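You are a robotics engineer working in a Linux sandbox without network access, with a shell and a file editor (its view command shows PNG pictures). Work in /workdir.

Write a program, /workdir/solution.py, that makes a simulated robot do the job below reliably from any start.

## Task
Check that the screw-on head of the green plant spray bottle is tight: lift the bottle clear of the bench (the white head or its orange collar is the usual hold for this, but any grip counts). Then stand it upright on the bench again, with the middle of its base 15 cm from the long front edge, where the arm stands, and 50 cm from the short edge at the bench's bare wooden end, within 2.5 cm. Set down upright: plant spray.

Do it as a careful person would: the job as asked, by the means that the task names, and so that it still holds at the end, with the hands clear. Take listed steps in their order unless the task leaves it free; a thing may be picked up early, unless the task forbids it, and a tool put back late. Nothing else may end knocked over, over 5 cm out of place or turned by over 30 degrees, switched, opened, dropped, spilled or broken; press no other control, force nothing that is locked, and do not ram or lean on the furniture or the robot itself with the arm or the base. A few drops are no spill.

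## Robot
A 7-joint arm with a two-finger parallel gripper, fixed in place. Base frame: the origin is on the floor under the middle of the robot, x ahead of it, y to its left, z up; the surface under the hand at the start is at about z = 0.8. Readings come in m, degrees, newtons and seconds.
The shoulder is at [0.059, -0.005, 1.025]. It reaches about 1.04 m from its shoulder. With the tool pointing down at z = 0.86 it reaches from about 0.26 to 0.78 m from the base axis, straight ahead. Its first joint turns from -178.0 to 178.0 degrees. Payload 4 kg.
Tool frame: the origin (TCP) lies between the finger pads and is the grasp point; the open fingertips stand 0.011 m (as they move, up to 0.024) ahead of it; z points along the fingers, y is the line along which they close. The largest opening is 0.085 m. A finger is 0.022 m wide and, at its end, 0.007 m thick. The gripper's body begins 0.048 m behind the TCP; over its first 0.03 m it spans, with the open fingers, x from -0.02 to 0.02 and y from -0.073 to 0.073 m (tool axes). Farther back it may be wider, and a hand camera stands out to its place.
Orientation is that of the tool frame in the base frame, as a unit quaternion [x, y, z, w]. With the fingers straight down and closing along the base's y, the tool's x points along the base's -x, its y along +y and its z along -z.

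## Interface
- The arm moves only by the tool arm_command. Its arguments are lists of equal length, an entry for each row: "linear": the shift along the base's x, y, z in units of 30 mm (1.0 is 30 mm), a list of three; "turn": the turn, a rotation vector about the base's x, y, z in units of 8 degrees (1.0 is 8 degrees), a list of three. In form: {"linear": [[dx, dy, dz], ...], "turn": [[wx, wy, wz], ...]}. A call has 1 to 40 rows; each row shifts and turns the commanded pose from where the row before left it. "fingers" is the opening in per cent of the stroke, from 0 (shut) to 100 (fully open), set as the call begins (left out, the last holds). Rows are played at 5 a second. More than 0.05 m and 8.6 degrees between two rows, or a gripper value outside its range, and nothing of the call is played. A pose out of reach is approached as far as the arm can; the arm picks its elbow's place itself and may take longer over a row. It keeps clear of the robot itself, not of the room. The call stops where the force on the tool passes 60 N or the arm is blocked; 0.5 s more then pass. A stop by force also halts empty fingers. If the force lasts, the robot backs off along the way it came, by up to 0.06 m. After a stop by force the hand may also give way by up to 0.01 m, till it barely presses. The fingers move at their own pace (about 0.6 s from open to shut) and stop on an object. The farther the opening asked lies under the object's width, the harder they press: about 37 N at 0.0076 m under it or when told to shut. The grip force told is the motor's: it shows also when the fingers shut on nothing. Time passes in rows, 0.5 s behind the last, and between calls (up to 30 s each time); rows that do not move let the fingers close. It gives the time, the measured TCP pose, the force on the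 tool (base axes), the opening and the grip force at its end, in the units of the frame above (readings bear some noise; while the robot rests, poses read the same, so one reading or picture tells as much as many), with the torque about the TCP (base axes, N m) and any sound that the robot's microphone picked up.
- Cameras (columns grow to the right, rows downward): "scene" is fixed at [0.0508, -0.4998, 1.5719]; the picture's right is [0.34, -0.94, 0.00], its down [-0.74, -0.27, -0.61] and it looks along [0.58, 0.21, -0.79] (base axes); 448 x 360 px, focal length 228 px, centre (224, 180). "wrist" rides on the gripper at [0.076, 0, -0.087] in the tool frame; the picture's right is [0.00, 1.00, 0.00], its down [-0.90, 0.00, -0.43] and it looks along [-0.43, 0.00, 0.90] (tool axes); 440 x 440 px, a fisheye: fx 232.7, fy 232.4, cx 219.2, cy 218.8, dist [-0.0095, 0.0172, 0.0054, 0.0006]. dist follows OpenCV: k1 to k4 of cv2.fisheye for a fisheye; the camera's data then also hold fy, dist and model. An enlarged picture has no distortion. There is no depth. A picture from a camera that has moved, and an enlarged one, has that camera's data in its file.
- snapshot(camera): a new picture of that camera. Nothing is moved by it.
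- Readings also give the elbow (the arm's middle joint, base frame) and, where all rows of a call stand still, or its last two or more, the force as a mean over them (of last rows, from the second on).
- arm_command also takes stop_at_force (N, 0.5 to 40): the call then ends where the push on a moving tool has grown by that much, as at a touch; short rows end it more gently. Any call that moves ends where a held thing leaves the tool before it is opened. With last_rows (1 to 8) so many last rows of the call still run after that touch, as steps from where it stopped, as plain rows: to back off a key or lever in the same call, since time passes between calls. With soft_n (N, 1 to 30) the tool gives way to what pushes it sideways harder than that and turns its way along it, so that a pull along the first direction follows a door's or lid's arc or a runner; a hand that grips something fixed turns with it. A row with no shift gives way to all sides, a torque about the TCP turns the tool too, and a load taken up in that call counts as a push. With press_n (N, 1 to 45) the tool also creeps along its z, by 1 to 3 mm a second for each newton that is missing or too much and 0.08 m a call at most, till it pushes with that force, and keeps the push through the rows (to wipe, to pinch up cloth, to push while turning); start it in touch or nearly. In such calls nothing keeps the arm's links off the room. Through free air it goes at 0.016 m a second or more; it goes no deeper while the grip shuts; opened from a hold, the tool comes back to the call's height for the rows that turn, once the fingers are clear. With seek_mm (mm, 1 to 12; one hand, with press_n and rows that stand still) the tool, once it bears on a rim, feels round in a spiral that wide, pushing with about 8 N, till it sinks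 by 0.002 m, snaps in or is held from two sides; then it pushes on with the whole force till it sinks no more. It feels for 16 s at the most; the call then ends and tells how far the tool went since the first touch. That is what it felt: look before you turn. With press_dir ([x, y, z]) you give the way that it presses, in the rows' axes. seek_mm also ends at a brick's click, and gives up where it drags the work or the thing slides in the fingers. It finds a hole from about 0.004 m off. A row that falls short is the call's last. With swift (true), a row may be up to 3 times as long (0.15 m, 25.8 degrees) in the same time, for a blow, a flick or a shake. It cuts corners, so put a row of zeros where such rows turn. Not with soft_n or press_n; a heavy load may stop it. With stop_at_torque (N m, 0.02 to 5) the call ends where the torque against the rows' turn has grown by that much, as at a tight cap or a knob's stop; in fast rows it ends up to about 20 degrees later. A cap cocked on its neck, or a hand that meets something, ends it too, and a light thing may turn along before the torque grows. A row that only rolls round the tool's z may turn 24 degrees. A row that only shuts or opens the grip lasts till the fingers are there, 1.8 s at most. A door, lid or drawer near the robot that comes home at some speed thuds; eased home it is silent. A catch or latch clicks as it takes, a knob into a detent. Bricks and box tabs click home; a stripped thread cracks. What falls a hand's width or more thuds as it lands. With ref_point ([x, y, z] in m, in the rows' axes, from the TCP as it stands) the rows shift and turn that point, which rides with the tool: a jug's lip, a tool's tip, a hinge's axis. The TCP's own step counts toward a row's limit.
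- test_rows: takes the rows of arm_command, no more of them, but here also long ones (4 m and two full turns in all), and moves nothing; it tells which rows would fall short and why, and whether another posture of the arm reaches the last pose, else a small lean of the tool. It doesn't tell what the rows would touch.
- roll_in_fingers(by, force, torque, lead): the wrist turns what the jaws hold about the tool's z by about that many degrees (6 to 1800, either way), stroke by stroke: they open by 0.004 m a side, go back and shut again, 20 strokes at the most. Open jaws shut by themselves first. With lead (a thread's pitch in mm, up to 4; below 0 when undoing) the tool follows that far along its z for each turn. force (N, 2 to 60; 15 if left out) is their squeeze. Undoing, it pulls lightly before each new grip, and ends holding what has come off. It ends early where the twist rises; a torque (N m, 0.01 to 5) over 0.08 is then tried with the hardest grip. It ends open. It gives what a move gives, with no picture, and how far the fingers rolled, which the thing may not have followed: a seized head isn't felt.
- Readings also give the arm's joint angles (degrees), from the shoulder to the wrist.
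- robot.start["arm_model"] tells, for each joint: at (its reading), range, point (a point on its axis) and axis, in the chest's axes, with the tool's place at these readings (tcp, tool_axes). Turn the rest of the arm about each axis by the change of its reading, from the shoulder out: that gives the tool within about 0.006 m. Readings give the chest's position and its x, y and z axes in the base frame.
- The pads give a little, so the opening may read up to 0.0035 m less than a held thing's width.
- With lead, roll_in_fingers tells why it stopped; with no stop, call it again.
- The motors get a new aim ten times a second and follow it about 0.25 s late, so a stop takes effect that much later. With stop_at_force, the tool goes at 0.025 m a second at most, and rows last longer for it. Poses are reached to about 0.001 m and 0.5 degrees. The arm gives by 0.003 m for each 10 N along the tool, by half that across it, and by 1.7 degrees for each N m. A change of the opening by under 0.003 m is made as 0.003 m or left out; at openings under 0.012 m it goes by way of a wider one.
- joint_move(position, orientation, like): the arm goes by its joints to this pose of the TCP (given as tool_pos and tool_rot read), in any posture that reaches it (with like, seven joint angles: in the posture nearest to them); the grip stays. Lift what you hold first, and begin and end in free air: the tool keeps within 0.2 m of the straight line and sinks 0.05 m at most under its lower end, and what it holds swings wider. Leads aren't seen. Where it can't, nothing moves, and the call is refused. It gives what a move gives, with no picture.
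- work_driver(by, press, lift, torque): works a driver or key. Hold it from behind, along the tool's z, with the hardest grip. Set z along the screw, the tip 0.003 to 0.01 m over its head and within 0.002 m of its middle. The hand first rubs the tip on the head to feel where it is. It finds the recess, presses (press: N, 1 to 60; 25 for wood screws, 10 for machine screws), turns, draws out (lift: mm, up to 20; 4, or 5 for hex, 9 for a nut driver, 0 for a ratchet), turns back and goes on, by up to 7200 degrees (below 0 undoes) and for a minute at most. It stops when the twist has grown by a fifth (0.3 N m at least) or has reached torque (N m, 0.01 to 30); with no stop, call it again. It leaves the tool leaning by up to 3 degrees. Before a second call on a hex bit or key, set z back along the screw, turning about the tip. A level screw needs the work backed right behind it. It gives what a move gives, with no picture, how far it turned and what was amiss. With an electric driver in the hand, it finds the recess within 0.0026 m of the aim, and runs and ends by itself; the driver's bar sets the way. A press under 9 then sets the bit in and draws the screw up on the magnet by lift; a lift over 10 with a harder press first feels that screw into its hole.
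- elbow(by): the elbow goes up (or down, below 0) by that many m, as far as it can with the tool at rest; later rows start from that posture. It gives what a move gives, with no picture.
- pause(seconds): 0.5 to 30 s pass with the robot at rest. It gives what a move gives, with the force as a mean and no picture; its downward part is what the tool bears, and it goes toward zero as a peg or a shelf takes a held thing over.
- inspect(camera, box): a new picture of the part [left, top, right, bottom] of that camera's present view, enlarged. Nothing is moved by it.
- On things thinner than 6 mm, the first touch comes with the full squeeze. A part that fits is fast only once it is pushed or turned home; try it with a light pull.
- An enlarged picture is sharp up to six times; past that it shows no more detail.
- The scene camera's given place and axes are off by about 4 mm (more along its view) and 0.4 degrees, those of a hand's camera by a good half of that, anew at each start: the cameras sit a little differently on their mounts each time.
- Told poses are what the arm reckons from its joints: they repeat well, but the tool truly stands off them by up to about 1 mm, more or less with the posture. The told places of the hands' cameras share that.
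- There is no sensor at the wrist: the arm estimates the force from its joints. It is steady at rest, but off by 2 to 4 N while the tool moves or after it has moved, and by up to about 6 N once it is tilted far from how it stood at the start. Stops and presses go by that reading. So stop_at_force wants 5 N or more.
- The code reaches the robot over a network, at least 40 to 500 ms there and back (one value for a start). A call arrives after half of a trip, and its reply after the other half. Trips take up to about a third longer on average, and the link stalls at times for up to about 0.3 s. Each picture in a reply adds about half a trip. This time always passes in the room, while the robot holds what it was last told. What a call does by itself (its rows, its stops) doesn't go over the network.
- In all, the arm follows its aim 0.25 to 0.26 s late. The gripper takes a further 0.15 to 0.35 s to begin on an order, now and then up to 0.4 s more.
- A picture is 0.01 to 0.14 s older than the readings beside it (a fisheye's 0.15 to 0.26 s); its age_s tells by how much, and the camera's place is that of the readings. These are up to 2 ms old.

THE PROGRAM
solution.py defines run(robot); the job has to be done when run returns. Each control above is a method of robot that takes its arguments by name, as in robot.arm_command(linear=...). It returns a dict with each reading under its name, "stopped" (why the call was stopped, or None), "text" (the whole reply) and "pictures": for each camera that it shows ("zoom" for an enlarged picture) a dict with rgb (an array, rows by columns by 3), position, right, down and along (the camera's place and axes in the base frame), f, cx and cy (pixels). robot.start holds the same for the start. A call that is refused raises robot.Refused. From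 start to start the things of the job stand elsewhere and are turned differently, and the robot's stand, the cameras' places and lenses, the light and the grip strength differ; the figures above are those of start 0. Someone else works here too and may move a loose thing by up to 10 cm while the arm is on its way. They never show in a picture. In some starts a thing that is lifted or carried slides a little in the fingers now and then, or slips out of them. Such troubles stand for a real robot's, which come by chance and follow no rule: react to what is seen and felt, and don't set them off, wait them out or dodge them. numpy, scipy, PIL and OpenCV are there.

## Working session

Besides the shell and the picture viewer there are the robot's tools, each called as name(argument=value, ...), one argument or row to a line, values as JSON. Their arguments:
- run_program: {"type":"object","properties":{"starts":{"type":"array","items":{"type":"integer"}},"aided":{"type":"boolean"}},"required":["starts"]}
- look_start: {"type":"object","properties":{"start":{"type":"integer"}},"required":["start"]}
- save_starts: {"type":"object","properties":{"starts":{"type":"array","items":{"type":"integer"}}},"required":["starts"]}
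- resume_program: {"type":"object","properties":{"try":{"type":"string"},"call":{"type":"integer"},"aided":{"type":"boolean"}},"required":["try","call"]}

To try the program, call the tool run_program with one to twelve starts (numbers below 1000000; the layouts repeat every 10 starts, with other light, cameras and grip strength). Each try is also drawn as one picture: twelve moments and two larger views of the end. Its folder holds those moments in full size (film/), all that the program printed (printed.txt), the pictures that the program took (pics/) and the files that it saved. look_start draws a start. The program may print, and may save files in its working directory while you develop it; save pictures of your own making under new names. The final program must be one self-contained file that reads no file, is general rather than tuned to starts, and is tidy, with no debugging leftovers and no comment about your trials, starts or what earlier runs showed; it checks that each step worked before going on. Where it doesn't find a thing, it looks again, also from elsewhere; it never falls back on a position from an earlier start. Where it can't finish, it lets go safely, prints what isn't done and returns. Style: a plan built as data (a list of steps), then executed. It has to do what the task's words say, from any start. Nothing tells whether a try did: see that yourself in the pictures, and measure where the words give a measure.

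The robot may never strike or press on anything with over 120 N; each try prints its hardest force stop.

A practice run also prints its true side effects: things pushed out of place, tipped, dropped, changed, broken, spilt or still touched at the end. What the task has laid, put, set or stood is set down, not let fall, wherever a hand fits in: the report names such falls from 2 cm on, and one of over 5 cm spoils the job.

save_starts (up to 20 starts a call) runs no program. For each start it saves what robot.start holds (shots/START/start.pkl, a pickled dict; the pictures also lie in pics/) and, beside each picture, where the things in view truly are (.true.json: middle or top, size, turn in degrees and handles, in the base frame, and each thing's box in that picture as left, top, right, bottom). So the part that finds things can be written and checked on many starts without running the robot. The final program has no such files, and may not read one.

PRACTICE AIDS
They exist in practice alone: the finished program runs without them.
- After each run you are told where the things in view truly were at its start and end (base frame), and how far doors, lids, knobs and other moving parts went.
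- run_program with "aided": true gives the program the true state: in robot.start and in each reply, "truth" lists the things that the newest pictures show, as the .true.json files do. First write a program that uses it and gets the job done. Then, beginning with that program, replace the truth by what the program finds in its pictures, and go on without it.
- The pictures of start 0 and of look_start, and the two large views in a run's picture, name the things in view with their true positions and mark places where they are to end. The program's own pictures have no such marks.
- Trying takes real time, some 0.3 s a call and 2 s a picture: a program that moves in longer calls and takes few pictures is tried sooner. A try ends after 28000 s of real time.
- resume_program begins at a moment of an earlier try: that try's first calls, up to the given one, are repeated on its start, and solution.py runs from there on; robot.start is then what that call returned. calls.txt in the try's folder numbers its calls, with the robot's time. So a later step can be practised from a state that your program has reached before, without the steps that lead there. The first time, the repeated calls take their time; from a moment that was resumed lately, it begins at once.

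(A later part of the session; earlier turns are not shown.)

```bash
cd /workdir && cat dev/main.py
```

```text
"""Lift the green plant spray bottle and stand it at a measured place on the bench.

The hand camera measures the bench's corner and fits a model of the bottle to its pictures.
The level hand takes the neck right under the orange collar, so that the collar comes to
rest on the fingers if the bottle slides. PLAN, at the end of the file, lists the steps.
"""
from collections import namedtuple

import cv2
import numpy as np
from scipy.optimize import minimize
from scipy.spatial.transform import Rotation as Rot

# The job. Lengths are in m and angles in degrees, unless said otherwise.
BENCH_Z = 0.8
FROM_FRONT, FROM_END = 0.15, 0.50
TOLERANCE = 0.025
LIFT, CARRY = 0.07, 0.03

# The hold.
NECK_HEIGHT = 0.148
NECK_WIDTHS = (0.0245, 0.0308)
GRIP_Z = BENCH_Z + NECK_HEIGHT
STAND_OFF = 0.12
FREE_Z = 1.16

# The arm.
SHOULDER = np.array([0.06, 0.0, 1.025])
UPPER_ARM, FOREARM, HAND = 0.421, 0.314, 0.310
STROKE = 0.085
WRIST_DOWN, WRIST_LEVEL = 1, -1

# Where the hand looks from: place of the TCP, heading, and pitch up from straight down.
CORNER_VIEWS = [((0.55, 0.27, 1.22), 75, 32), ((0.50, 0.38, 1.25), 55, 28), ((0.42, 0.50, 1.20), 50, 35),
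                ((0.50, 0.10, 1.28), 60, 40)]
BOTTLE_VIEWS = [((0.45, 0.15, 1.25), -45, 42), ((0.47, -0.25, 1.25), 50, 42), ((0.42, -0.35, 1.24), -10, 38),
                ((0.55, -0.10, 1.25), 0, 35)]
GATE = ((0.56, -0.22, 1.20), 15, 75)

UP = np.array([0.0, 0.0, 1.0])


class Trouble(Exception):
    """A step did not work out."""


# ---------------------------------------------------------------- geometry

def wrap(angle):
    return (angle + 180) % 360 - 180


def unit(heading):
    return np.array([np.cos(np.radians(heading)), np.sin(np.radians(heading)), 0.0])


def heading_of(vector):
    return np.degrees(np.arctan2(vector[1], vector[0]))


def ramp(value, zero, one):
    return np.clip((value - zero) / (one - zero), 0, 1)


def hand(heading, pitch=90):
    """The tool's orientation with its camera on top; pitch 0 points down and 90 is level."""
    return Rot.from_euler("ZYZ", [heading, 180 - pitch, 180], degrees=True)


def posture(position, turn, wrist):
    """Joint angles that reach a pose with the elbow up and the wrist bent the given way."""
    def angle(a, b, opposite):
        return np.degrees(np.arccos(np.clip((a * a + b * b - opposite * opposite) / (2 * a * b), -1, 1)))

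    reach = position - HAND * turn.apply(UP) - SHOULDER
    far = np.linalg.norm(reach)
    swing = heading_of(reach)
    lean = np.degrees(np.arccos(reach[2] / far)) - angle(UPPER_ARM, far, FOREARM)
    elbow = 180 - angle(UPPER_ARM, FOREARM, far)
    forearm = Rot.from_euler("ZY", [swing, lean + elbow], degrees=True)
    twist, bend, roll = (forearm.inv() * turn).as_euler("ZYZ", degrees=True)
    flip = 0 if wrist == WRIST_DOWN else 180
    return np.array([swing, lean, 0.0, elbow, wrap(flip - twist), wrist * bend, wrap(flip + 180 - roll)])


def slack(position, turn):
    """How far the tightest joint is from its useful range's end, with the hand about level."""
    _, lean, _, elbow, twist, bend, roll = np.abs(posture(position, turn, WRIST_LEVEL))
    return min(105 - lean, elbow - 8, 143 - elbow, 170 - twist, 116 - bend, bend - 10, 170 - roll)


# ---------------------------------------------------------------- cameras

def project(pic, points):
    """Pixels of base-frame points in a picture of the hand's fisheye."""
    x, y, z = np.array([pic["right"], pic["down"], pic["along"]]) @ (points - pic["position"]).T
    radius = np.maximum(np.hypot(x, y), 1e-9)
    angle = np.arctan2(radius, z)
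    scale = angle * np.polyval([*pic["dist"][::-1], 1.0], angle * angle) / radius
    return np.stack([pic["cx"] + pic["f"] * x * scale, pic["cy"] + pic["fy"] * y * scale], -1)


def on_level(pic, pixels, height):
    """Where the rays of these pixels meet the level plane at this height."""
    x, y = (pixels[..., 0] - pic["cx"]) / pic["f"], (pixels[..., 1] - pic["cy"]) / pic["fy"]
    radius = angle = np.maximum(np.hypot(x, y), 1e-9)
    for _ in range(6):
        angle = radius / np.polyval([*pic["dist"][::-1], 1.0], angle * angle)
    rays = np.stack([x * np.sin(angle) / radius, y * np.sin(angle) / radius, np.cos(angle)], -1)
    rays = rays @ np.array([pic["right"], pic["down"], pic["along"]])
    return (pic["position"] + rays * (height - pic["position"][2]) / np.minimum(rays[..., 2:], -1e-3))[..., :2]


def colours(pic):
    """Hue, saturation and value, with the colour cast taken out by the gripper's grey palm."""
    rgb = pic["rgb"].astype(np.float32) / 255
    palm = np.median(cv2.blur(rgb[395:425, 205:235], (5, 5)).reshape(-1, 3), 0) + 0.02
    rgb *= np.clip(palm.mean() / palm, 0.85, 1.18)
    return cv2.split(cv2.cvtColor(cv2.GaussianBlur(rgb, (0, 0), 0.6), cv2.COLOR_RGB2HSV))


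# ---------------------------------------------------------------- seeing the bench

class Edge(namedtuple("Edge", "normal points")):
    """A straight edge of the bench's top: its inward normal and the points seen of it."""

    def distance(self, point):
        return float(np.mean((point[:2] - self.points) @ self.normal))


def between(front, end, from_front, from_end):
    """The point of the bench's top at these distances from two edges."""
    offsets = [from_front - front.distance(np.zeros(2)), from_end - end.distance(np.zeros(2))]
    return np.append(np.linalg.solve([front.normal, end.normal], offsets), BENCH_Z)


class BenchTop:
    """The largest light, warm area of a picture, with its outline laid on the bench's plane."""

    def __init__(self, pic, darkest):
        hue, sat, val = colours(pic)
        warm = (hue > 8) & (hue < 63) & (sat > 0.16) & (sat < 0.62)
        level = np.percentile(val[warm], 70) if warm.any() else 1.0
        mask = ((warm & (val > darkest * level)) | (pic["rgb"][..., 0] > 245)).astype(np.uint8)
        mask = cv2.morphologyEx(mask, cv2.MORPH_OPEN, np.ones((3, 3)))
        outlines = cv2.findContours(mask, cv2.RETR_EXTERNAL, cv2.CHAIN_APPROX_NONE)[0]
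        points = on_level(pic, max(outlines, key=cv2.contourArea, default=np.zeros((1, 1, 2)))[:, 0], BENCH_Z)
        chords = np.roll(points, -4, 0) - np.roll(points, 4, 0)
        spans = np.maximum(np.linalg.norm(chords, axis=1), 1e-6)
        near = np.linalg.norm(points - pic["position"][:2], axis=1) < 1.0
        self.points, self.lengths = points[near], spans[near] / 8
        self.inward = (chords[:, ::-1] * [-1, 1] / spans[:, None])[near]
        self.taken = on_level(pic, np.argwhere(mask == 0)[:, ::-1], BENCH_Z)

    def edge(self, facing, spread):
        """The longest straight part of the outline whose inward normal has about this heading, or None."""
        longest, best = 0.25, None
        for heading in facing + np.arange(-spread, spread + 0.1, 0.5):
            normal = unit(heading)[:2]
            alike = self.inward @ normal > 0.8
            if alike.any():
                depth = self.points @ normal
                bins = (depth - depth[alike].min()) / 0.003
                votes = np.convolve(np.bincount(np.round(bins[alike]).astype(int), self.lengths[alike]), np.ones(3))
                if votes.max() > longest:
                    longest, best = votes.max(), self.points[alike & (np.abs(bins - votes.argmax() + 1) < 2)]
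        if best is None:
            return None
        normal = np.linalg.svd(best - best.mean(0), full_matrices=False)[2][1]
        return Edge(normal * np.sign(normal @ unit(facing)[:2]), best)

    def corner(self):
        """The front edge and the end edge on its left, if they meet in a square corner; else None."""
        front = self.edge(0, 30)
        end = front and self.edge(heading_of(front.normal) - 90, 2)
        if end is None or abs(front.normal @ end.normal) > np.sin(np.radians(2)):
            return None
        corner = between(front, end, 0, 0)[:2]
        gap = max(np.linalg.norm(edge.points - corner, axis=1).min() for edge in (front, end))
        return (front, end) if gap < 0.04 else None

    def freest_spot(self, place):
        """The place itself, or a spot well within the tolerance that leaves more room to other things."""
        spots = [place] + [place + far * unit(heading) for far in (0.006, 0.012) for heading in range(0, 360, 30)]
        return max(spots, key=lambda spot: min(np.linalg.norm(self.taken - spot[:2], axis=1).min(), 0.05))


# ---------------------------------------------------------------- seeing the bottle

def ovals(*levels):
    """Corners of a stack of ovals, each (height, half length, half width) in mm."""
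    t = np.linspace(0, 2 * np.pi, 20, endpoint=False)
    return np.vstack([np.c_[a * np.cos(t), b * np.sin(t), np.full_like(t, z)] for z, a, b in levels]) / 1000


def slab(half_width, *outline):
    """Corners of a flat part with this outline of (forward, height) in mm."""
    return np.array([(x, y, z) for x, z in outline for y in (-half_width, half_width)]) / 1000


# The bottle as convex parts (colour, height of its layer, corners): x to the nozzle, z up from the base.
GREEN, ORANGE, WHITE = 1, 2, 3
PARTS = [
    (GREEN, 0.060, ovals((0, 38, 24), (5, 40.5, 26), (78, 40.5, 26), (88, 38.5, 25), (100, 32.5, 22.5), (120, 22, 17.5))),
    (GREEN, 0.130, ovals((120, 22, 17.5), (139, 13.6, 13.6))),
    (GREEN, 0.152, ovals((139, 13.4, 13.4), (164, 13.4, 13.4))),
    (ORANGE, 0.173, ovals((164, 16.2, 16.2), (182, 16.2, 16.2))),
    (ORANGE, 0.173, slab(5, (37.5, 158), (44, 158), (46.5, 176), (39, 177))),
    (ORANGE, 0.189, ovals((182, 10.6, 10.6), (195, 10.6, 10.6))),
    (ORANGE, 0.189, slab(5, (39, 177), (46.5, 176), (40, 203), (31, 201))),
    (WHITE, 0.189, slab(11, (-40, 188), (-37, 183), (-32, 182), (-17, 194), (-38, 194))),
    (WHITE, 0.210, slab(11, (-38, 194), (10, 195), (43, 205), (43, 225), (-22, 222), (-31, 216))),
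    (ORANGE, 0.210, slab(8, (43.5, 207), (57, 207), (57, 223), (43.5, 223))),
]
CORNERS = np.vstack([corners for _, _, corners in PARTS])
PART_STARTS = np.cumsum([len(corners) for _, _, corners in PARTS])[:-1]
PART_PLACES = np.array([(corners[:, 0].mean(), layer) for _, layer, corners in PARTS])

# What a fit may change, of shifts along and turns about the base frame's x, y and z.
ON_BENCH, UPRIGHT, ANY_POSE = [0, 1, 5], [0, 1, 2, 5], [0, 1, 2, 3, 4, 5]


class Bottle(namedtuple("Bottle", "neck turn")):
    """A pose of the bottle: the middle of its neck and its orientation."""

    @property
    def base(self):
        return self.neck - NECK_HEIGHT * self.turn.apply(UP)

    @property
    def nozzle(self):
        return heading_of(self.turn.apply([1, 0, 0]))

    @property
    def tilt(self):
        return np.degrees(np.arccos(np.clip(self.turn.apply(UP)[2], -1, 1)))

    def stood(self):
        """The pose it takes when set straight down and let go; a slight tilt counts as none."""
        foot = self.base if self.tilt > 4 else self.neck
        return standing(foot, self.nozzle)


def standing(place, nozzle):
    return Bottle(np.append(place[:2], GRIP_Z), Rot.from_euler("z", nozzle, degrees=True))


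class View:
    """A picture of the hand camera, as evidence for and against the bottle's colours."""

    def __init__(self, pic):
        self.pic = pic
        hue, sat, val = colours(pic)
        green = ramp(hue, 42, 62) * ramp(hue, 175, 155) * ramp(sat, 0.18, 0.34) * ramp(val, 0.9, 0.75) * ramp(val, 0.05, 0.1)
        green = cv2.morphologyEx(green, cv2.MORPH_CLOSE, cv2.getStructuringElement(cv2.MORPH_ELLIPSE, (9, 9))) - 0.5
        orange = ramp(hue, 16, 23) * ramp(hue, 52, 44) * ramp(sat, 0.48, 0.68) * ramp(val, 0.12, 0.22) - 0.5
        # Dark grey low in the picture may be the gripper, which tells nothing of what it hides.
        unhidden = np.maximum(ramp(sat, 0.12, 0.24), ramp(val, 0.6, 0.8)) * ramp(val, 0.08, 0.14)
        unhidden[:245] = 1
        self.evidence = {GREEN: np.maximum(green * unhidden, green), ORANGE: 2 * orange * unhidden}

    def covered(self, bottle):
        """For each colour, the evidence at the pixels where this pose would show it."""
        turn, base = bottle.turn.as_matrix(), bottle.base
        pixels = np.round(project(self.pic, CORNERS @ turn.T + base) * 16).astype(np.int32)
        parts = np.split(pixels, PART_STARTS)
        gaps = np.abs(PART_PLACES - ((self.pic["position"] - base) @ turn)[[0, 2]])
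        drawn = np.zeros(self.pic["rgb"].shape[:2], np.uint8)
        for i in np.lexsort((-gaps[:, 0], -gaps[:, 1])):
            cv2.fillConvexPoly(drawn, cv2.convexHull(parts[i]), PARTS[i][0], shift=4)
        left, top, width, height = cv2.boundingRect(drawn)
        box = np.s_[top:top + height, left:left + width]
        return [values[box][drawn[box] == colour] for colour, values in self.evidence.items()]

    def score(self, bottle):
        return float(sum(values.sum() for values in self.covered(bottle)))

    def shows(self, bottle):
        """Whether both the green and the orange are mostly where this pose puts them."""
        green, orange = (values.clip(0).sum() / max(np.abs(values).sum(), 10) for values in self.covered(bottle))
        return green > 0.55 and orange > 0.22

    def best(self, bottles):
        return max(filter(self.shows, bottles), key=self.score, default=None)

    def fit(self, bottle, free, step=0.004, calls=400):
        """The pose near this one that suits the picture best."""
        sizes = step * np.array([1, 1, 1, 10, 10, 30])

        def changed(by):
            change = np.zeros(6)
            change[free] = by * sizes[free]
            return Bottle(bottle.neck + change[:3], Rot.from_rotvec(change[3:]) * bottle.turn)

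        simplex = np.vstack([np.zeros(len(free)), np.eye(len(free))])
        best = minimize(lambda by: -self.score(changed(by)), simplex[0], method="Nelder-Mead",
                        options={"initial_simplex": simplex, "maxfev": calls, "xatol": 0.04, "fatol": np.inf})
        return changed(best.x)

    def follow(self, guess):
        """The bottle near this pose, free to lean; None if it is not there."""
        seen = self.fit(self.fit(guess, UPRIGHT), ANY_POSE, 0.002)
        return seen if self.shows(seen) else None

    def green_spots(self, height):
        """Places on a level plane of the green patches that have about the bottle's size."""
        _, _, stats, middles = cv2.connectedComponentsWithStats((self.evidence[GREEN] > 0.25).astype(np.uint8))
        spots = []
        for i in 1 + np.argsort(-stats[1:, cv2.CC_STAT_AREA]):
            spot = np.append(on_level(self.pic, middles[i], height), height)
            area = stats[i, cv2.CC_STAT_AREA] * (np.linalg.norm(spot - self.pic["position"]) / self.pic["f"]) ** 2
            if 0.0005 < area < 0.025 and np.linalg.norm(spot - SHOULDER) < 1.05:
                spots.append(spot)
        return spots[:5]

    def standing_bottle(self):
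        """The bottle standing anywhere on the bench, or None."""
        found = []
        for spot in self.green_spots(BENCH_Z + 0.07):
            rough = [self.fit(standing(spot, nozzle), ON_BENCH, 0.01, 40) for nozzle in range(0, 360, 45)]
< truncated lines 322-373 >
...joints, elbow up, through free air; tells whether the robot found a way."""
        try:
            self.state = self.robot.joint_move(position=list(position), orientation=turn.as_quat().tolist(),
                                               like=posture(position, turn, wrist).tolist())
        except self.robot.Refused:
            return False
        return np.linalg.norm(position - self.position) < 0.01

    def travel(self, position, heading, pitch, wrist):
        """Swing to a pose high over the bench, by way of the gate pose if need be."""
        goal = np.array(position), hand(heading, pitch), wrist
        gate = np.array(GATE[0]), hand(*GATE[1:]), WRIST_LEVEL
        return self.swing(*goal) or (self.swing(*gate) and self.swing(*goal))

    def rise(self):
        """Bring the hand up into free air, drawing it in where the arm is stretched."""
        for inward in (0.0, 0.08, 0.08):
            if self.position[2] > FREE_Z - 0.02:
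                return
            self.glide(np.append(self.position[:2], FREE_Z) - inward * unit(heading_of(self.position)))
        if self.position[2] < FREE_Z - 0.05:
            raise Trouble("the hand cannot rise")


def choose_heading(bottle):
    """A heading for the level hand that the arm reaches with ease and that spares the trigger."""
    def merit(heading):
        off = abs(wrap(bottle.nozzle - heading))
        back = bottle.neck - STAND_OFF * unit(heading)
        room = min(slack(back, hand(heading)), slack(bottle.neck, hand(heading)),
                   slack(bottle.neck + LIFT * UP, hand(heading)), slack(np.append(back[:2], FREE_Z), hand(heading, 70)))
        if off > 105 or room < 0:
            return -np.inf
        return min(room, 10) - np.interp(off, [35, 50, 65, 80, 90, 105], [0, 4, 4, 2, 2, 4]) - 0.02 * abs(abs(heading) - 55)

    heading = max(range(-80, 81, 5), key=merit)
    if merit(heading) == -np.inf:
        raise Trouble("the bottle's neck is out of reach")
    return heading


def choose_way(start, heading, goal):
    """Poses (place, heading) from here to over the goal, turning so that the arm is never cramped."""
    legs = max(1, int(np.ceil(np.linalg.norm(goal - start) / 0.15)))

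    def way(last, haste, count):
        return [(start + (goal - start) * share, heading + (last - heading) * min(1, haste * share))
                for share in np.linspace(0, 1, count + 1)[1:]]

    def merit(option):
        last = option[0]
        poses = way(*option, 10) + [(goal - CARRY * UP - STAND_OFF * unit(last), last)]
        return min(10, *(slack(place, hand(turn)) for place, turn in poses)) - 0.04 * abs(last - heading) - 0.01 * option[1]

    return way(*max(((last, haste) for last in (heading, *range(-80, 81, 10)) for haste in (1, 2, 4)), key=merit), legs)


# ---------------------------------------------------------------- the steps

class Job:
    """What is known of the job so far, and the steps that do it."""

    def __init__(self, robot):
        self.arm = Arm(robot)
        self.top = self.edges = None
        self.place = self.spot = None
        self.bottle = None
        self.opening = None
        self.held = None
        self.level = GRIP_Z

    def bench_tops(self):
        """Readings of the bench's top in a new picture, with more and less allowance for shade."""
        pic = self.arm.picture()
        return (BenchTop(pic, darkest) for darkest in (0.62, 0.48, 0.75))

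    def find_corner(self):
        self.arm.rise()
        for view in CORNER_VIEWS:
            if self.arm.travel(*view, WRIST_DOWN):
                for top in self.bench_tops():
                    self.top, self.edges = top, top.corner()
                    if self.edges:
                        return
        raise Trouble("the corner at the bench's bare end was not seen")

    def measure_place(self):
        """Measure the end edge again from nearly above it, where a tilt of the camera matters less."""
        front, end = self.edges
        self.arm.glide(between(front, end, 0.10, 0.17) + 0.30 * UP, hand(heading_of(end.normal) + 150, 45))
        for top in self.bench_tops():
            closer = top.edge(heading_of(end.normal), 2)
            if closer and abs(closer.distance(between(front, end, FROM_FRONT, 0))) < 0.035:
                end = closer
                break
        self.place = between(front, end, FROM_FRONT, FROM_END)
        self.spot = self.top.freest_spot(self.place)

    def find_bottle(self):
        self.arm.rise()
        for view in BOTTLE_VIEWS:
            if self.arm.travel(*view, WRIST_DOWN):
                self.bottle = View(self.arm.picture()).standing_bottle()
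                if self.bottle:
                    return
        raise Trouble("the bottle was not seen standing on the bench")

    def look_again(self):
        return self.locate(View(self.arm.picture()))

    def locate(self, view):
        """Find the bottle afresh in this view; tells how far it is from where it was."""
        seen = view.standing_bottle()
        if self.arm.position[2] < GRIP_Z + 0.05:
            seen = view.best(view.fit(guess, UPRIGHT) for guess in (seen, self.bottle) if guess)
        if seen is None:
            raise Trouble("the bottle is no longer in sight")
        before, self.bottle = self.bottle, seen.stood()
        return max(np.linalg.norm(self.bottle.neck - before.neck), 0.001 * abs(wrap(seen.nozzle - before.nozzle)))

    def come_down(self):
        """Bring the level hand to the stand-off in front of the neck, watching the bottle on the way."""
        for _ in range(4):
            heading = choose_heading(self.bottle)
            back = self.bottle.neck - STAND_OFF * unit(heading)
            self.arm.rise()
            if not self.arm.travel(np.append(back[:2], FREE_Z), heading, 70, WRIST_LEVEL):
                raise Trouble("the arm found no way to the bottle")
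            if self.look_again() > 0.035:
                continue
            for height, pitch, care in ((0.11, 80, {}), (0.0, 90, {"stop_at_force": 12})):
                self.arm.move(self.bottle.neck - STAND_OFF * unit(heading) + height * UP, hand(heading, pitch), **care)
                if self.look_again() > 0.035:
                    break
            else:
                return
        raise Trouble("the bottle does not stay in one place")

    def take_hold(self):
        arm, heading = self.arm, self.arm.heading
        self.opening = 0.060 if abs(wrap(self.bottle.nozzle - heading)) < 42 else 0.043
        arm.fingers(self.opening)
        for _ in range(3):
            arm.move(self.bottle.neck - 0.055 * unit(heading), hand(heading), speed=0.1)
            moved = self.look_again()
            if moved > 0.02:
                raise Trouble("the bottle was moved")
            if moved < 0.004:
                break
        arm.move(self.bottle.neck, hand(heading), speed=0.05)
        seen = self.in_hand(self.bottle)
        if seen is None or np.any(np.abs(seen.neck[1:]) > [0.007, 0.011]):
            raise Trouble("the neck is not between the fingers")
        self.feel_for_neck()
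        self.held = seen
        self.check_hold()

    def on_neck(self):
        return NECK_WIDTHS[0] < self.arm.state["width"] < NECK_WIDTHS[1]

    def feel_for_neck(self):
        """Shut the fingers at the height where they read the neck, which is narrower than collar and shoulder."""
        arm = self.arm
        for offset in (0.0, -0.003, 0.003, -0.006):
            self.level = GRIP_Z + offset
            if offset:
                arm.fingers(self.opening)
                arm.move(np.append(arm.position[:2], self.level), speed=0.03)
            arm.fingers(0)
            if self.on_neck():
                return
        raise Trouble("the fingers did not shut on the neck")

    def in_hand(self, guess):
        """The bottle's pose in the tool frame, from a new picture; None if it is not there."""
        seen, back = View(self.arm.picture()).follow(guess), self.arm.turn.inv()
        return seen and Bottle(back.apply(seen.neck - self.arm.position), back * seen.turn)

    def carried(self):
        """The held bottle's pose in the base frame."""
        return Bottle(self.arm.position + self.arm.turn.apply(self.held.neck), self.arm.turn * self.held.turn)

    def check_hold(self):
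        """Feel and see that the bottle is still in the fingers, and note how it sits there."""
        if self.arm.state["width"] < 0.008:
            self.held = None
            raise Trouble("the bottle slipped out of the fingers")
        seen = self.in_hand(self.carried())
        self.held = seen or self.held
        if not seen or not self.on_neck() or seen.neck[2] > 0.013 or self.carried().tilt > 8:
            raise Trouble("the bottle has slid in the fingers")

    def carry_to(self, position, turn=None, speed=0.1):
        arrived = self.arm.glide(position, turn, speed)
        self.check_hold()
        if not arrived:
            raise Trouble(f"the carrying hand stopped short: {self.arm.state['stopped'] or 'out of reach'}")

    def lift(self):
        self.carry_to(self.arm.position + LIFT * UP, speed=0.06)
        if self.carried().base[2] < BENCH_Z + LIFT / 2:
            raise Trouble("the bottle did not come clear of the bench")

    def way_to(self, spot):
        """Poses that take the held bottle from here to over a spot, close above the bench."""
        start, goal = (np.append(place[:2], self.level + CARRY) for place in (self.arm.position, spot))
        way = [(start, self.arm.heading)] + choose_way(start, self.arm.heading, goal)
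        return [(place, hand(heading)) for place, heading in way]

    def carry(self):
        for place, turn in self.way_to(self.spot):
            self.carry_to(place, turn)

    def lower(self):
        """Lower the held bottle until something stops it; tells whether that is at the bench's height."""
        arm = self.arm
        for _ in range(3):
            if arm.position[2] > self.level + 0.017:
                arm.glide(np.append(arm.position[:2], self.level + 0.013), speed=0.025, stop_at_force=9)
            rows = int(np.clip(arm.position[2] - self.level + 0.008, 0.003, 0.03) / 0.0015)
            arm.state = arm.robot.arm_command(linear=[[0, 0, -0.05]] * rows, turn=[[0, 0, 0]] * rows, stop_at_force=7)
            if arm.position[2] < self.level + 0.009:
                return True
        return False

    def set_down(self):
        self.carry_to(self.arm.position + np.append((self.spot - self.carried().stood().base)[:2], 0), speed=0.05)
        if not self.lower():
            raise Trouble("the bottle does not come down to the bench")

    def stands_free(self):
        """Whether the bottle is seen upright where it was put, and so does not hang on a finger."""
        seen = View(self.arm.picture()).follow(self.bottle)
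        return seen is not None and seen.tilt < 4.5 and np.linalg.norm((seen.neck - self.bottle.neck)[:2]) < 0.009

    def release(self, grip, drop):
        """Loosen the fingers, drop them clear of the collar, open them and ease back a little."""
        arm = self.arm
        self.bottle = self.carried().stood()
        arm.fingers(0.036 if self.on_neck() else 0.043)
        arm.glide(grip - drop * UP, speed=0.03, stop_at_force=10)
        arm.fingers(self.opening)
        arm.glide(arm.position - 0.02 * unit(arm.heading), speed=0.025)

    def square_up(self, grip):
        """Shut the flat pads on the neck again, which rights a bottle that leans on a finger."""
        self.arm.glide(grip, speed=0.025, stop_at_force=10)
        self.arm.fingers(0)
        self.held = self.in_hand(standing(grip, self.bottle.nozzle)) or self.held

    def let_go(self):
        arm = self.arm
        if self.held:
            grip = np.append(arm.position[:2], self.level)
            self.release(grip, 0.003)
            for drop in (0.005, 0.007):
                if self.stands_free():
                    break
                self.square_up(grip)
                self.release(grip, drop)
            self.held = None
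        else:
            arm.fingers(self.opening)
        start, back = arm.position, -unit(arm.heading)
        arm.glide(start + 0.03 * back, speed=0.025)
        arm.glide(start + 0.10 * back, speed=0.08)
        if np.linalg.norm(arm.position - start) < 0.05:
            raise Trouble("the hand could not draw back")
        self.opening = None

    def check_result(self):
        view = View(self.arm.picture())
        self.locate(view)
        tilt = view.fit(self.bottle, ANY_POSE).tilt
        error = np.linalg.norm((self.bottle.base - self.place)[:2])
        if tilt > 5 or np.linalg.norm((self.bottle.base - self.spot)[:2]) > 0.012 or error > 0.7 * TOLERANCE:
            raise Trouble(f"the bottle stands {1000 * error:.0f} mm from its place, tilted by {tilt:.0f} degrees")
        print(f"The bottle was lifted and stands upright {1000 * error:.0f} mm from its measured place.")

    def withdraw(self):
        self.arm.rise()

    def make_safe(self):
        """Put down what is held, here or else where it was taken, and get the fingers away from it."""
        try:
            if self.held and not self.lower() and self.on_neck():
                for place, turn in self.way_to(self.bottle.neck):
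                    self.arm.glide(place, turn, speed=0.1)
                self.lower()
            if self.opening:
                self.let_go()
        except (Trouble, self.arm.robot.Refused) as trouble:
            print(f"While letting go: {trouble}.")


Step = namedtuple("Step", "name action retry_from")
PLAN = [
    Step("find the bench's corner", Job.find_corner, "find the bench's corner"),
    Step("measure the place", Job.measure_place, "find the bench's corner"),
    Step("find the bottle", Job.find_bottle, "find the bottle"),
    Step("come down in front of it", Job.come_down, "find the bottle"),
    Step("take it under the collar", Job.take_hold, "find the bottle"),
    Step("lift it clear of the bench", Job.lift, "find the bottle"),
    Step("carry it to its place", Job.carry, "find the bottle"),
    Step("set it down", Job.set_down, "find the bottle"),
    Step("let go", Job.let_go, "find the bottle"),
    Step("check how it stands", Job.check_result, "find the bottle"),
    Step("take the hand away", Job.withdraw, "take the hand away"),
]
RETRIES = 6


def run(robot):
    job = Job(robot)
    names = [step.name for step in PLAN]
    index = troubles = 0
    while index < len(PLAN):
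        step = PLAN[index]
        try:
            step.action(job)
            index += 1
        except (Trouble, robot.Refused) as trouble:
            print(f"Could not {step.name}: {trouble}.")
            job.make_safe()
            troubles += 1
            if troubles > RETRIES:
                print("Not done: " + ", ".join(names[index:]) + ".")
                return
            index = names.index(step.retry_from)
```

```bash
cd /workdir && cat dev/wrap.py && cat dev/rep.py && ls runs | tail -20 && diff <(cat dev/main.py dev/wrap.py) solution.py && echo same
```

```text
# ======== development logging (not part of the final program) ========
import pickle as _pk, time as _tm
_run = run
class _Spy:
    def __init__(s, robot):
        s.r = robot; s.start = robot.start; s.Refused = robot.Refused; s.log = []; s.out = open('out.txt', 'w'); s.state = robot.start; s.tag = ''; s.truth = {}
    def pr(s, *a): print(*a, file=s.out, flush=True)
    def __getattr__(s, name):
        def call(**kw):
            try: r = getattr(s.r, name)(**kw)
            except s.Refused as e:
                s.pr('REFUSED', name, e, np.round(kw.get('position', 0), 3)); raise
            if 'tool_pos' in r:
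                s.state = r
                extra = {k: r[k] for k in r if k not in s.start and k not in ('mean force', "joints allow a turn about the tool's z of") and not k.startswith('stopped')}
                s.pr(name[:5], r['time_s'], r['tool_pos'], 'F', np.round(r.get('mean force') or r['wrist_force'], 1), 'w', r['width'], 'q', np.round(r['joint angles']).astype(int).tolist(), (r['stopped'] or '')[:90], extra or '')
            else:
                th = {t['name']: t for t in r.get('truth', [])}; s.truth = th
                s.log.append(dict(tag=s.tag, pic=list(r['pictures'].values())[0], truth=th, state={k: v for k, v in s.state.items() if k != 'pictures'}))
                b = th.get('plant spray')
                s.pr('   look', len(s.log) - 1, b and (b['centre'], b['yaw'], b['tilt'], b['foot_top_z']), th.get('plant spray trigger', {}).get('now', ''))
            return r
        return call
def run(robot):
    spy = _Spy(robot)
    def err(b):
        t = spy.truth.get('plant spray')
        s = f'neck {np.round(b.neck,4)} noz {b.nozzle:.0f} tilt {b.tilt:.1f}'
        if t:
            n = np.array(t['centre']) - 0.008 * unit(t['yaw'] + 180) + UP * (NECK_HEIGHT - 0.1125)
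            s += f' ERR {np.round((b.neck-n)*1000,1)} {wrap(b.nozzle-t["yaw"]-180):.0f}'
        return s
    def wrapstep(st):
        def act(job):
            spy.tag = st.name[:12]; spy.pr('==', st.name)
            try: st.action(job)
            except Trouble as e:
                spy.pr('TROUBLE', e); raise
            if st.name.startswith('measure'): spy.pr('PLACE', job.place.round(4), job.spot.round(4), between(*job.edges, FROM_FRONT, FROM_END).round(4))
        return st._replace(action=act)
    PLAN[:] = [wrapstep(s) for s in PLAN]
    la, ih, sf = Job.locate, Job.in_hand, Job.stands_free
    def look_again(j, *a, **k):
        m = la(j, *a, **k); spy.pr('      seen', err(j.bottle), 'MOVED' if m > 0.02 else '', round(m, 4)); return m
    def in_hand(j, *a, **k):
        h = ih(j, *a, **k)
        spy.pr('      held', h and (np.round(h.neck * 1000, 1).tolist(), err(Bottle(j.arm.position + j.arm.turn.apply(h.neck), j.arm.turn * h.turn)))); return h
    def stands_free(j):
        ok = sf(j); v = View(spy.log[-1]['pic']); b = v.fit(v.fit(j.bottle, UPRIGHT), ANY_POSE, 0.002)
        spy.pr('      free' if ok else '      NOTFREE', round(b.tilt, 1), np.round((b.neck - j.bottle.neck) * 1000, 1), err(b)); return ok
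    Job.locate, Job.in_hand, Job.stands_free = look_again, in_hand, stands_free
    try: _run(spy)
    finally: _pk.dump(spy.log, open('log.pkl', 'wb'))
import sys,glob,re,ast,numpy as np
for d in sorted(glob.glob(f'/workdir/runs/{sys.argv[1]}_start*'),key=lambda p:int(p.split('start')[1])):
    try: T=open(d+'/out.txt').read().splitlines()
    except FileNotFoundError: continue
    H=[ast.literal_eval(l.split('held ')[1]) for l in T if 'held (' in l]
    P=np.array([h[0] for h in H]) if H else np.zeros((1,3))
    tl=[float(re.search(r'tilt ([\d.]+)',h[1]).group(1)) for h in H] or [0]
    W=[float(re.search(r' w ([\d.]+)',l).group(1)) for l in T if ' w ' in l and l.startswith('arm_c')]
    W=[w for w in W if w<0.04] or [0]
    looks=[l for l in T if 'look ' in l and '([' in l]
    print(d.split('/')[-1],'held first',P[min(1,len(P)-1)],'range',(P[1:]-P[1]).min(0).round(0) if len(P)>1 else '',(P[1:]-P[1]).max(0).round(0) if len(P)>1 else '','tilt',max(tl),'w',min(W),max(W),[l[6:40] for l in T if '  free' in l], 'down', [re.search(r', ([\d.]+)\] F',l).group(1) for l in T if 'stopped in' in l])
    for l in T:
        if re.search('TROUBLE|MOVED|REFUSED|held None|out of reach|NOTFREE|heard',l): print('     ',l[:200])
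013_start47
014_start50
014_start51
014_start52
014_start53
014_start54
014_start55
014_start56
014_start57
014_start58
014_start59
015_start54
016_start50
016_start52
016_start54
016_start57
017_start50
017_start51
017_start53
017_start54
same
```

```bash
cd /workdir && sed -n 315,378p dev/main.py
```

```text
    def standing_bottle(self):
        """The bottle standing anywhere on the bench, or None."""
        found = []
        for spot in self.green_spots(BENCH_Z + 0.07):
            rough = [self.fit(standing(spot, nozzle), ON_BENCH, 0.01, 40) for nozzle in range(0, 360, 45)]
            found += [self.fit(bottle, ON_BENCH) for bottle in sorted(rough, key=self.score)[-3:]]
        return self.best(found)


# ---------------------------------------------------------------- moving

class Arm:
    """The robot's controls, with its last reading."""

    def __init__(self, robot):
        self.robot = robot
        self.state = robot.start

    @property
    def position(self):
        return np.array(self.state["tool_pos"])

    @property
    def turn(self):
        return Rot.from_quat(self.state["tool_rot"])

    @property
    def heading(self):
        return heading_of(self.turn.apply([0, 1, 0])) + 90

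    def picture(self):
        return self.robot.snapshot(camera="wrist")["pictures"]["wrist"]

    def fingers(self, opening):
        still = [[0, 0, 0]] * 5
        self.state = self.robot.arm_command(linear=still, turn=still, fingers=100 * opening / STROKE)
        return self.state["width"]

    def glide(self, position, turn=None, speed=0.18, **options):
        """Go straight towards a pose, easing in and out; tells whether the hand got there."""
        turn = self.turn if turn is None else turn
        shift = position - self.position
        spin = (turn * self.turn.inv()).as_rotvec(degrees=True)
        rows = int(np.ceil(np.pi / 2 * max(np.linalg.norm(shift) * 5 / speed, np.linalg.norm(spin) / 7.5, 1)))
        shares = np.append(np.diff(-np.cos(np.linspace(0, np.pi, rows + 1)) / 2), 0)[:, None]
        for part in np.array_split(shares, -(-len(shares) // 40)):
            self.state = self.robot.arm_command(linear=(part * shift / 0.03).tolist(), turn=(part * spin / 8).tolist(), **options)
            if self.state["stopped"]:
                return False
        return np.linalg.norm(position - self.position) < 0.005 and (turn * self.turn.inv()).magnitude() < 0.05

    def move(self, position, turn=None, **options):
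        if not self.glide(position, turn, **options):
            raise Trouble(f"the hand stopped short of {np.round(position, 3)}: {self.state['stopped'] or 'out of reach'}")

    def swing(self, position, turn, wrist):
        """Go by the joints, elbow up, through free air; tells whether the robot found a way."""
        try:
            self.state = self.robot.joint_move(position=list(position), orientation=turn.as_quat().tolist(),
                                               like=posture(position, turn, wrist).tolist())
        except self.robot.Refused:
            return False
        return np.linalg.norm(position - self.position) < 0.01
```

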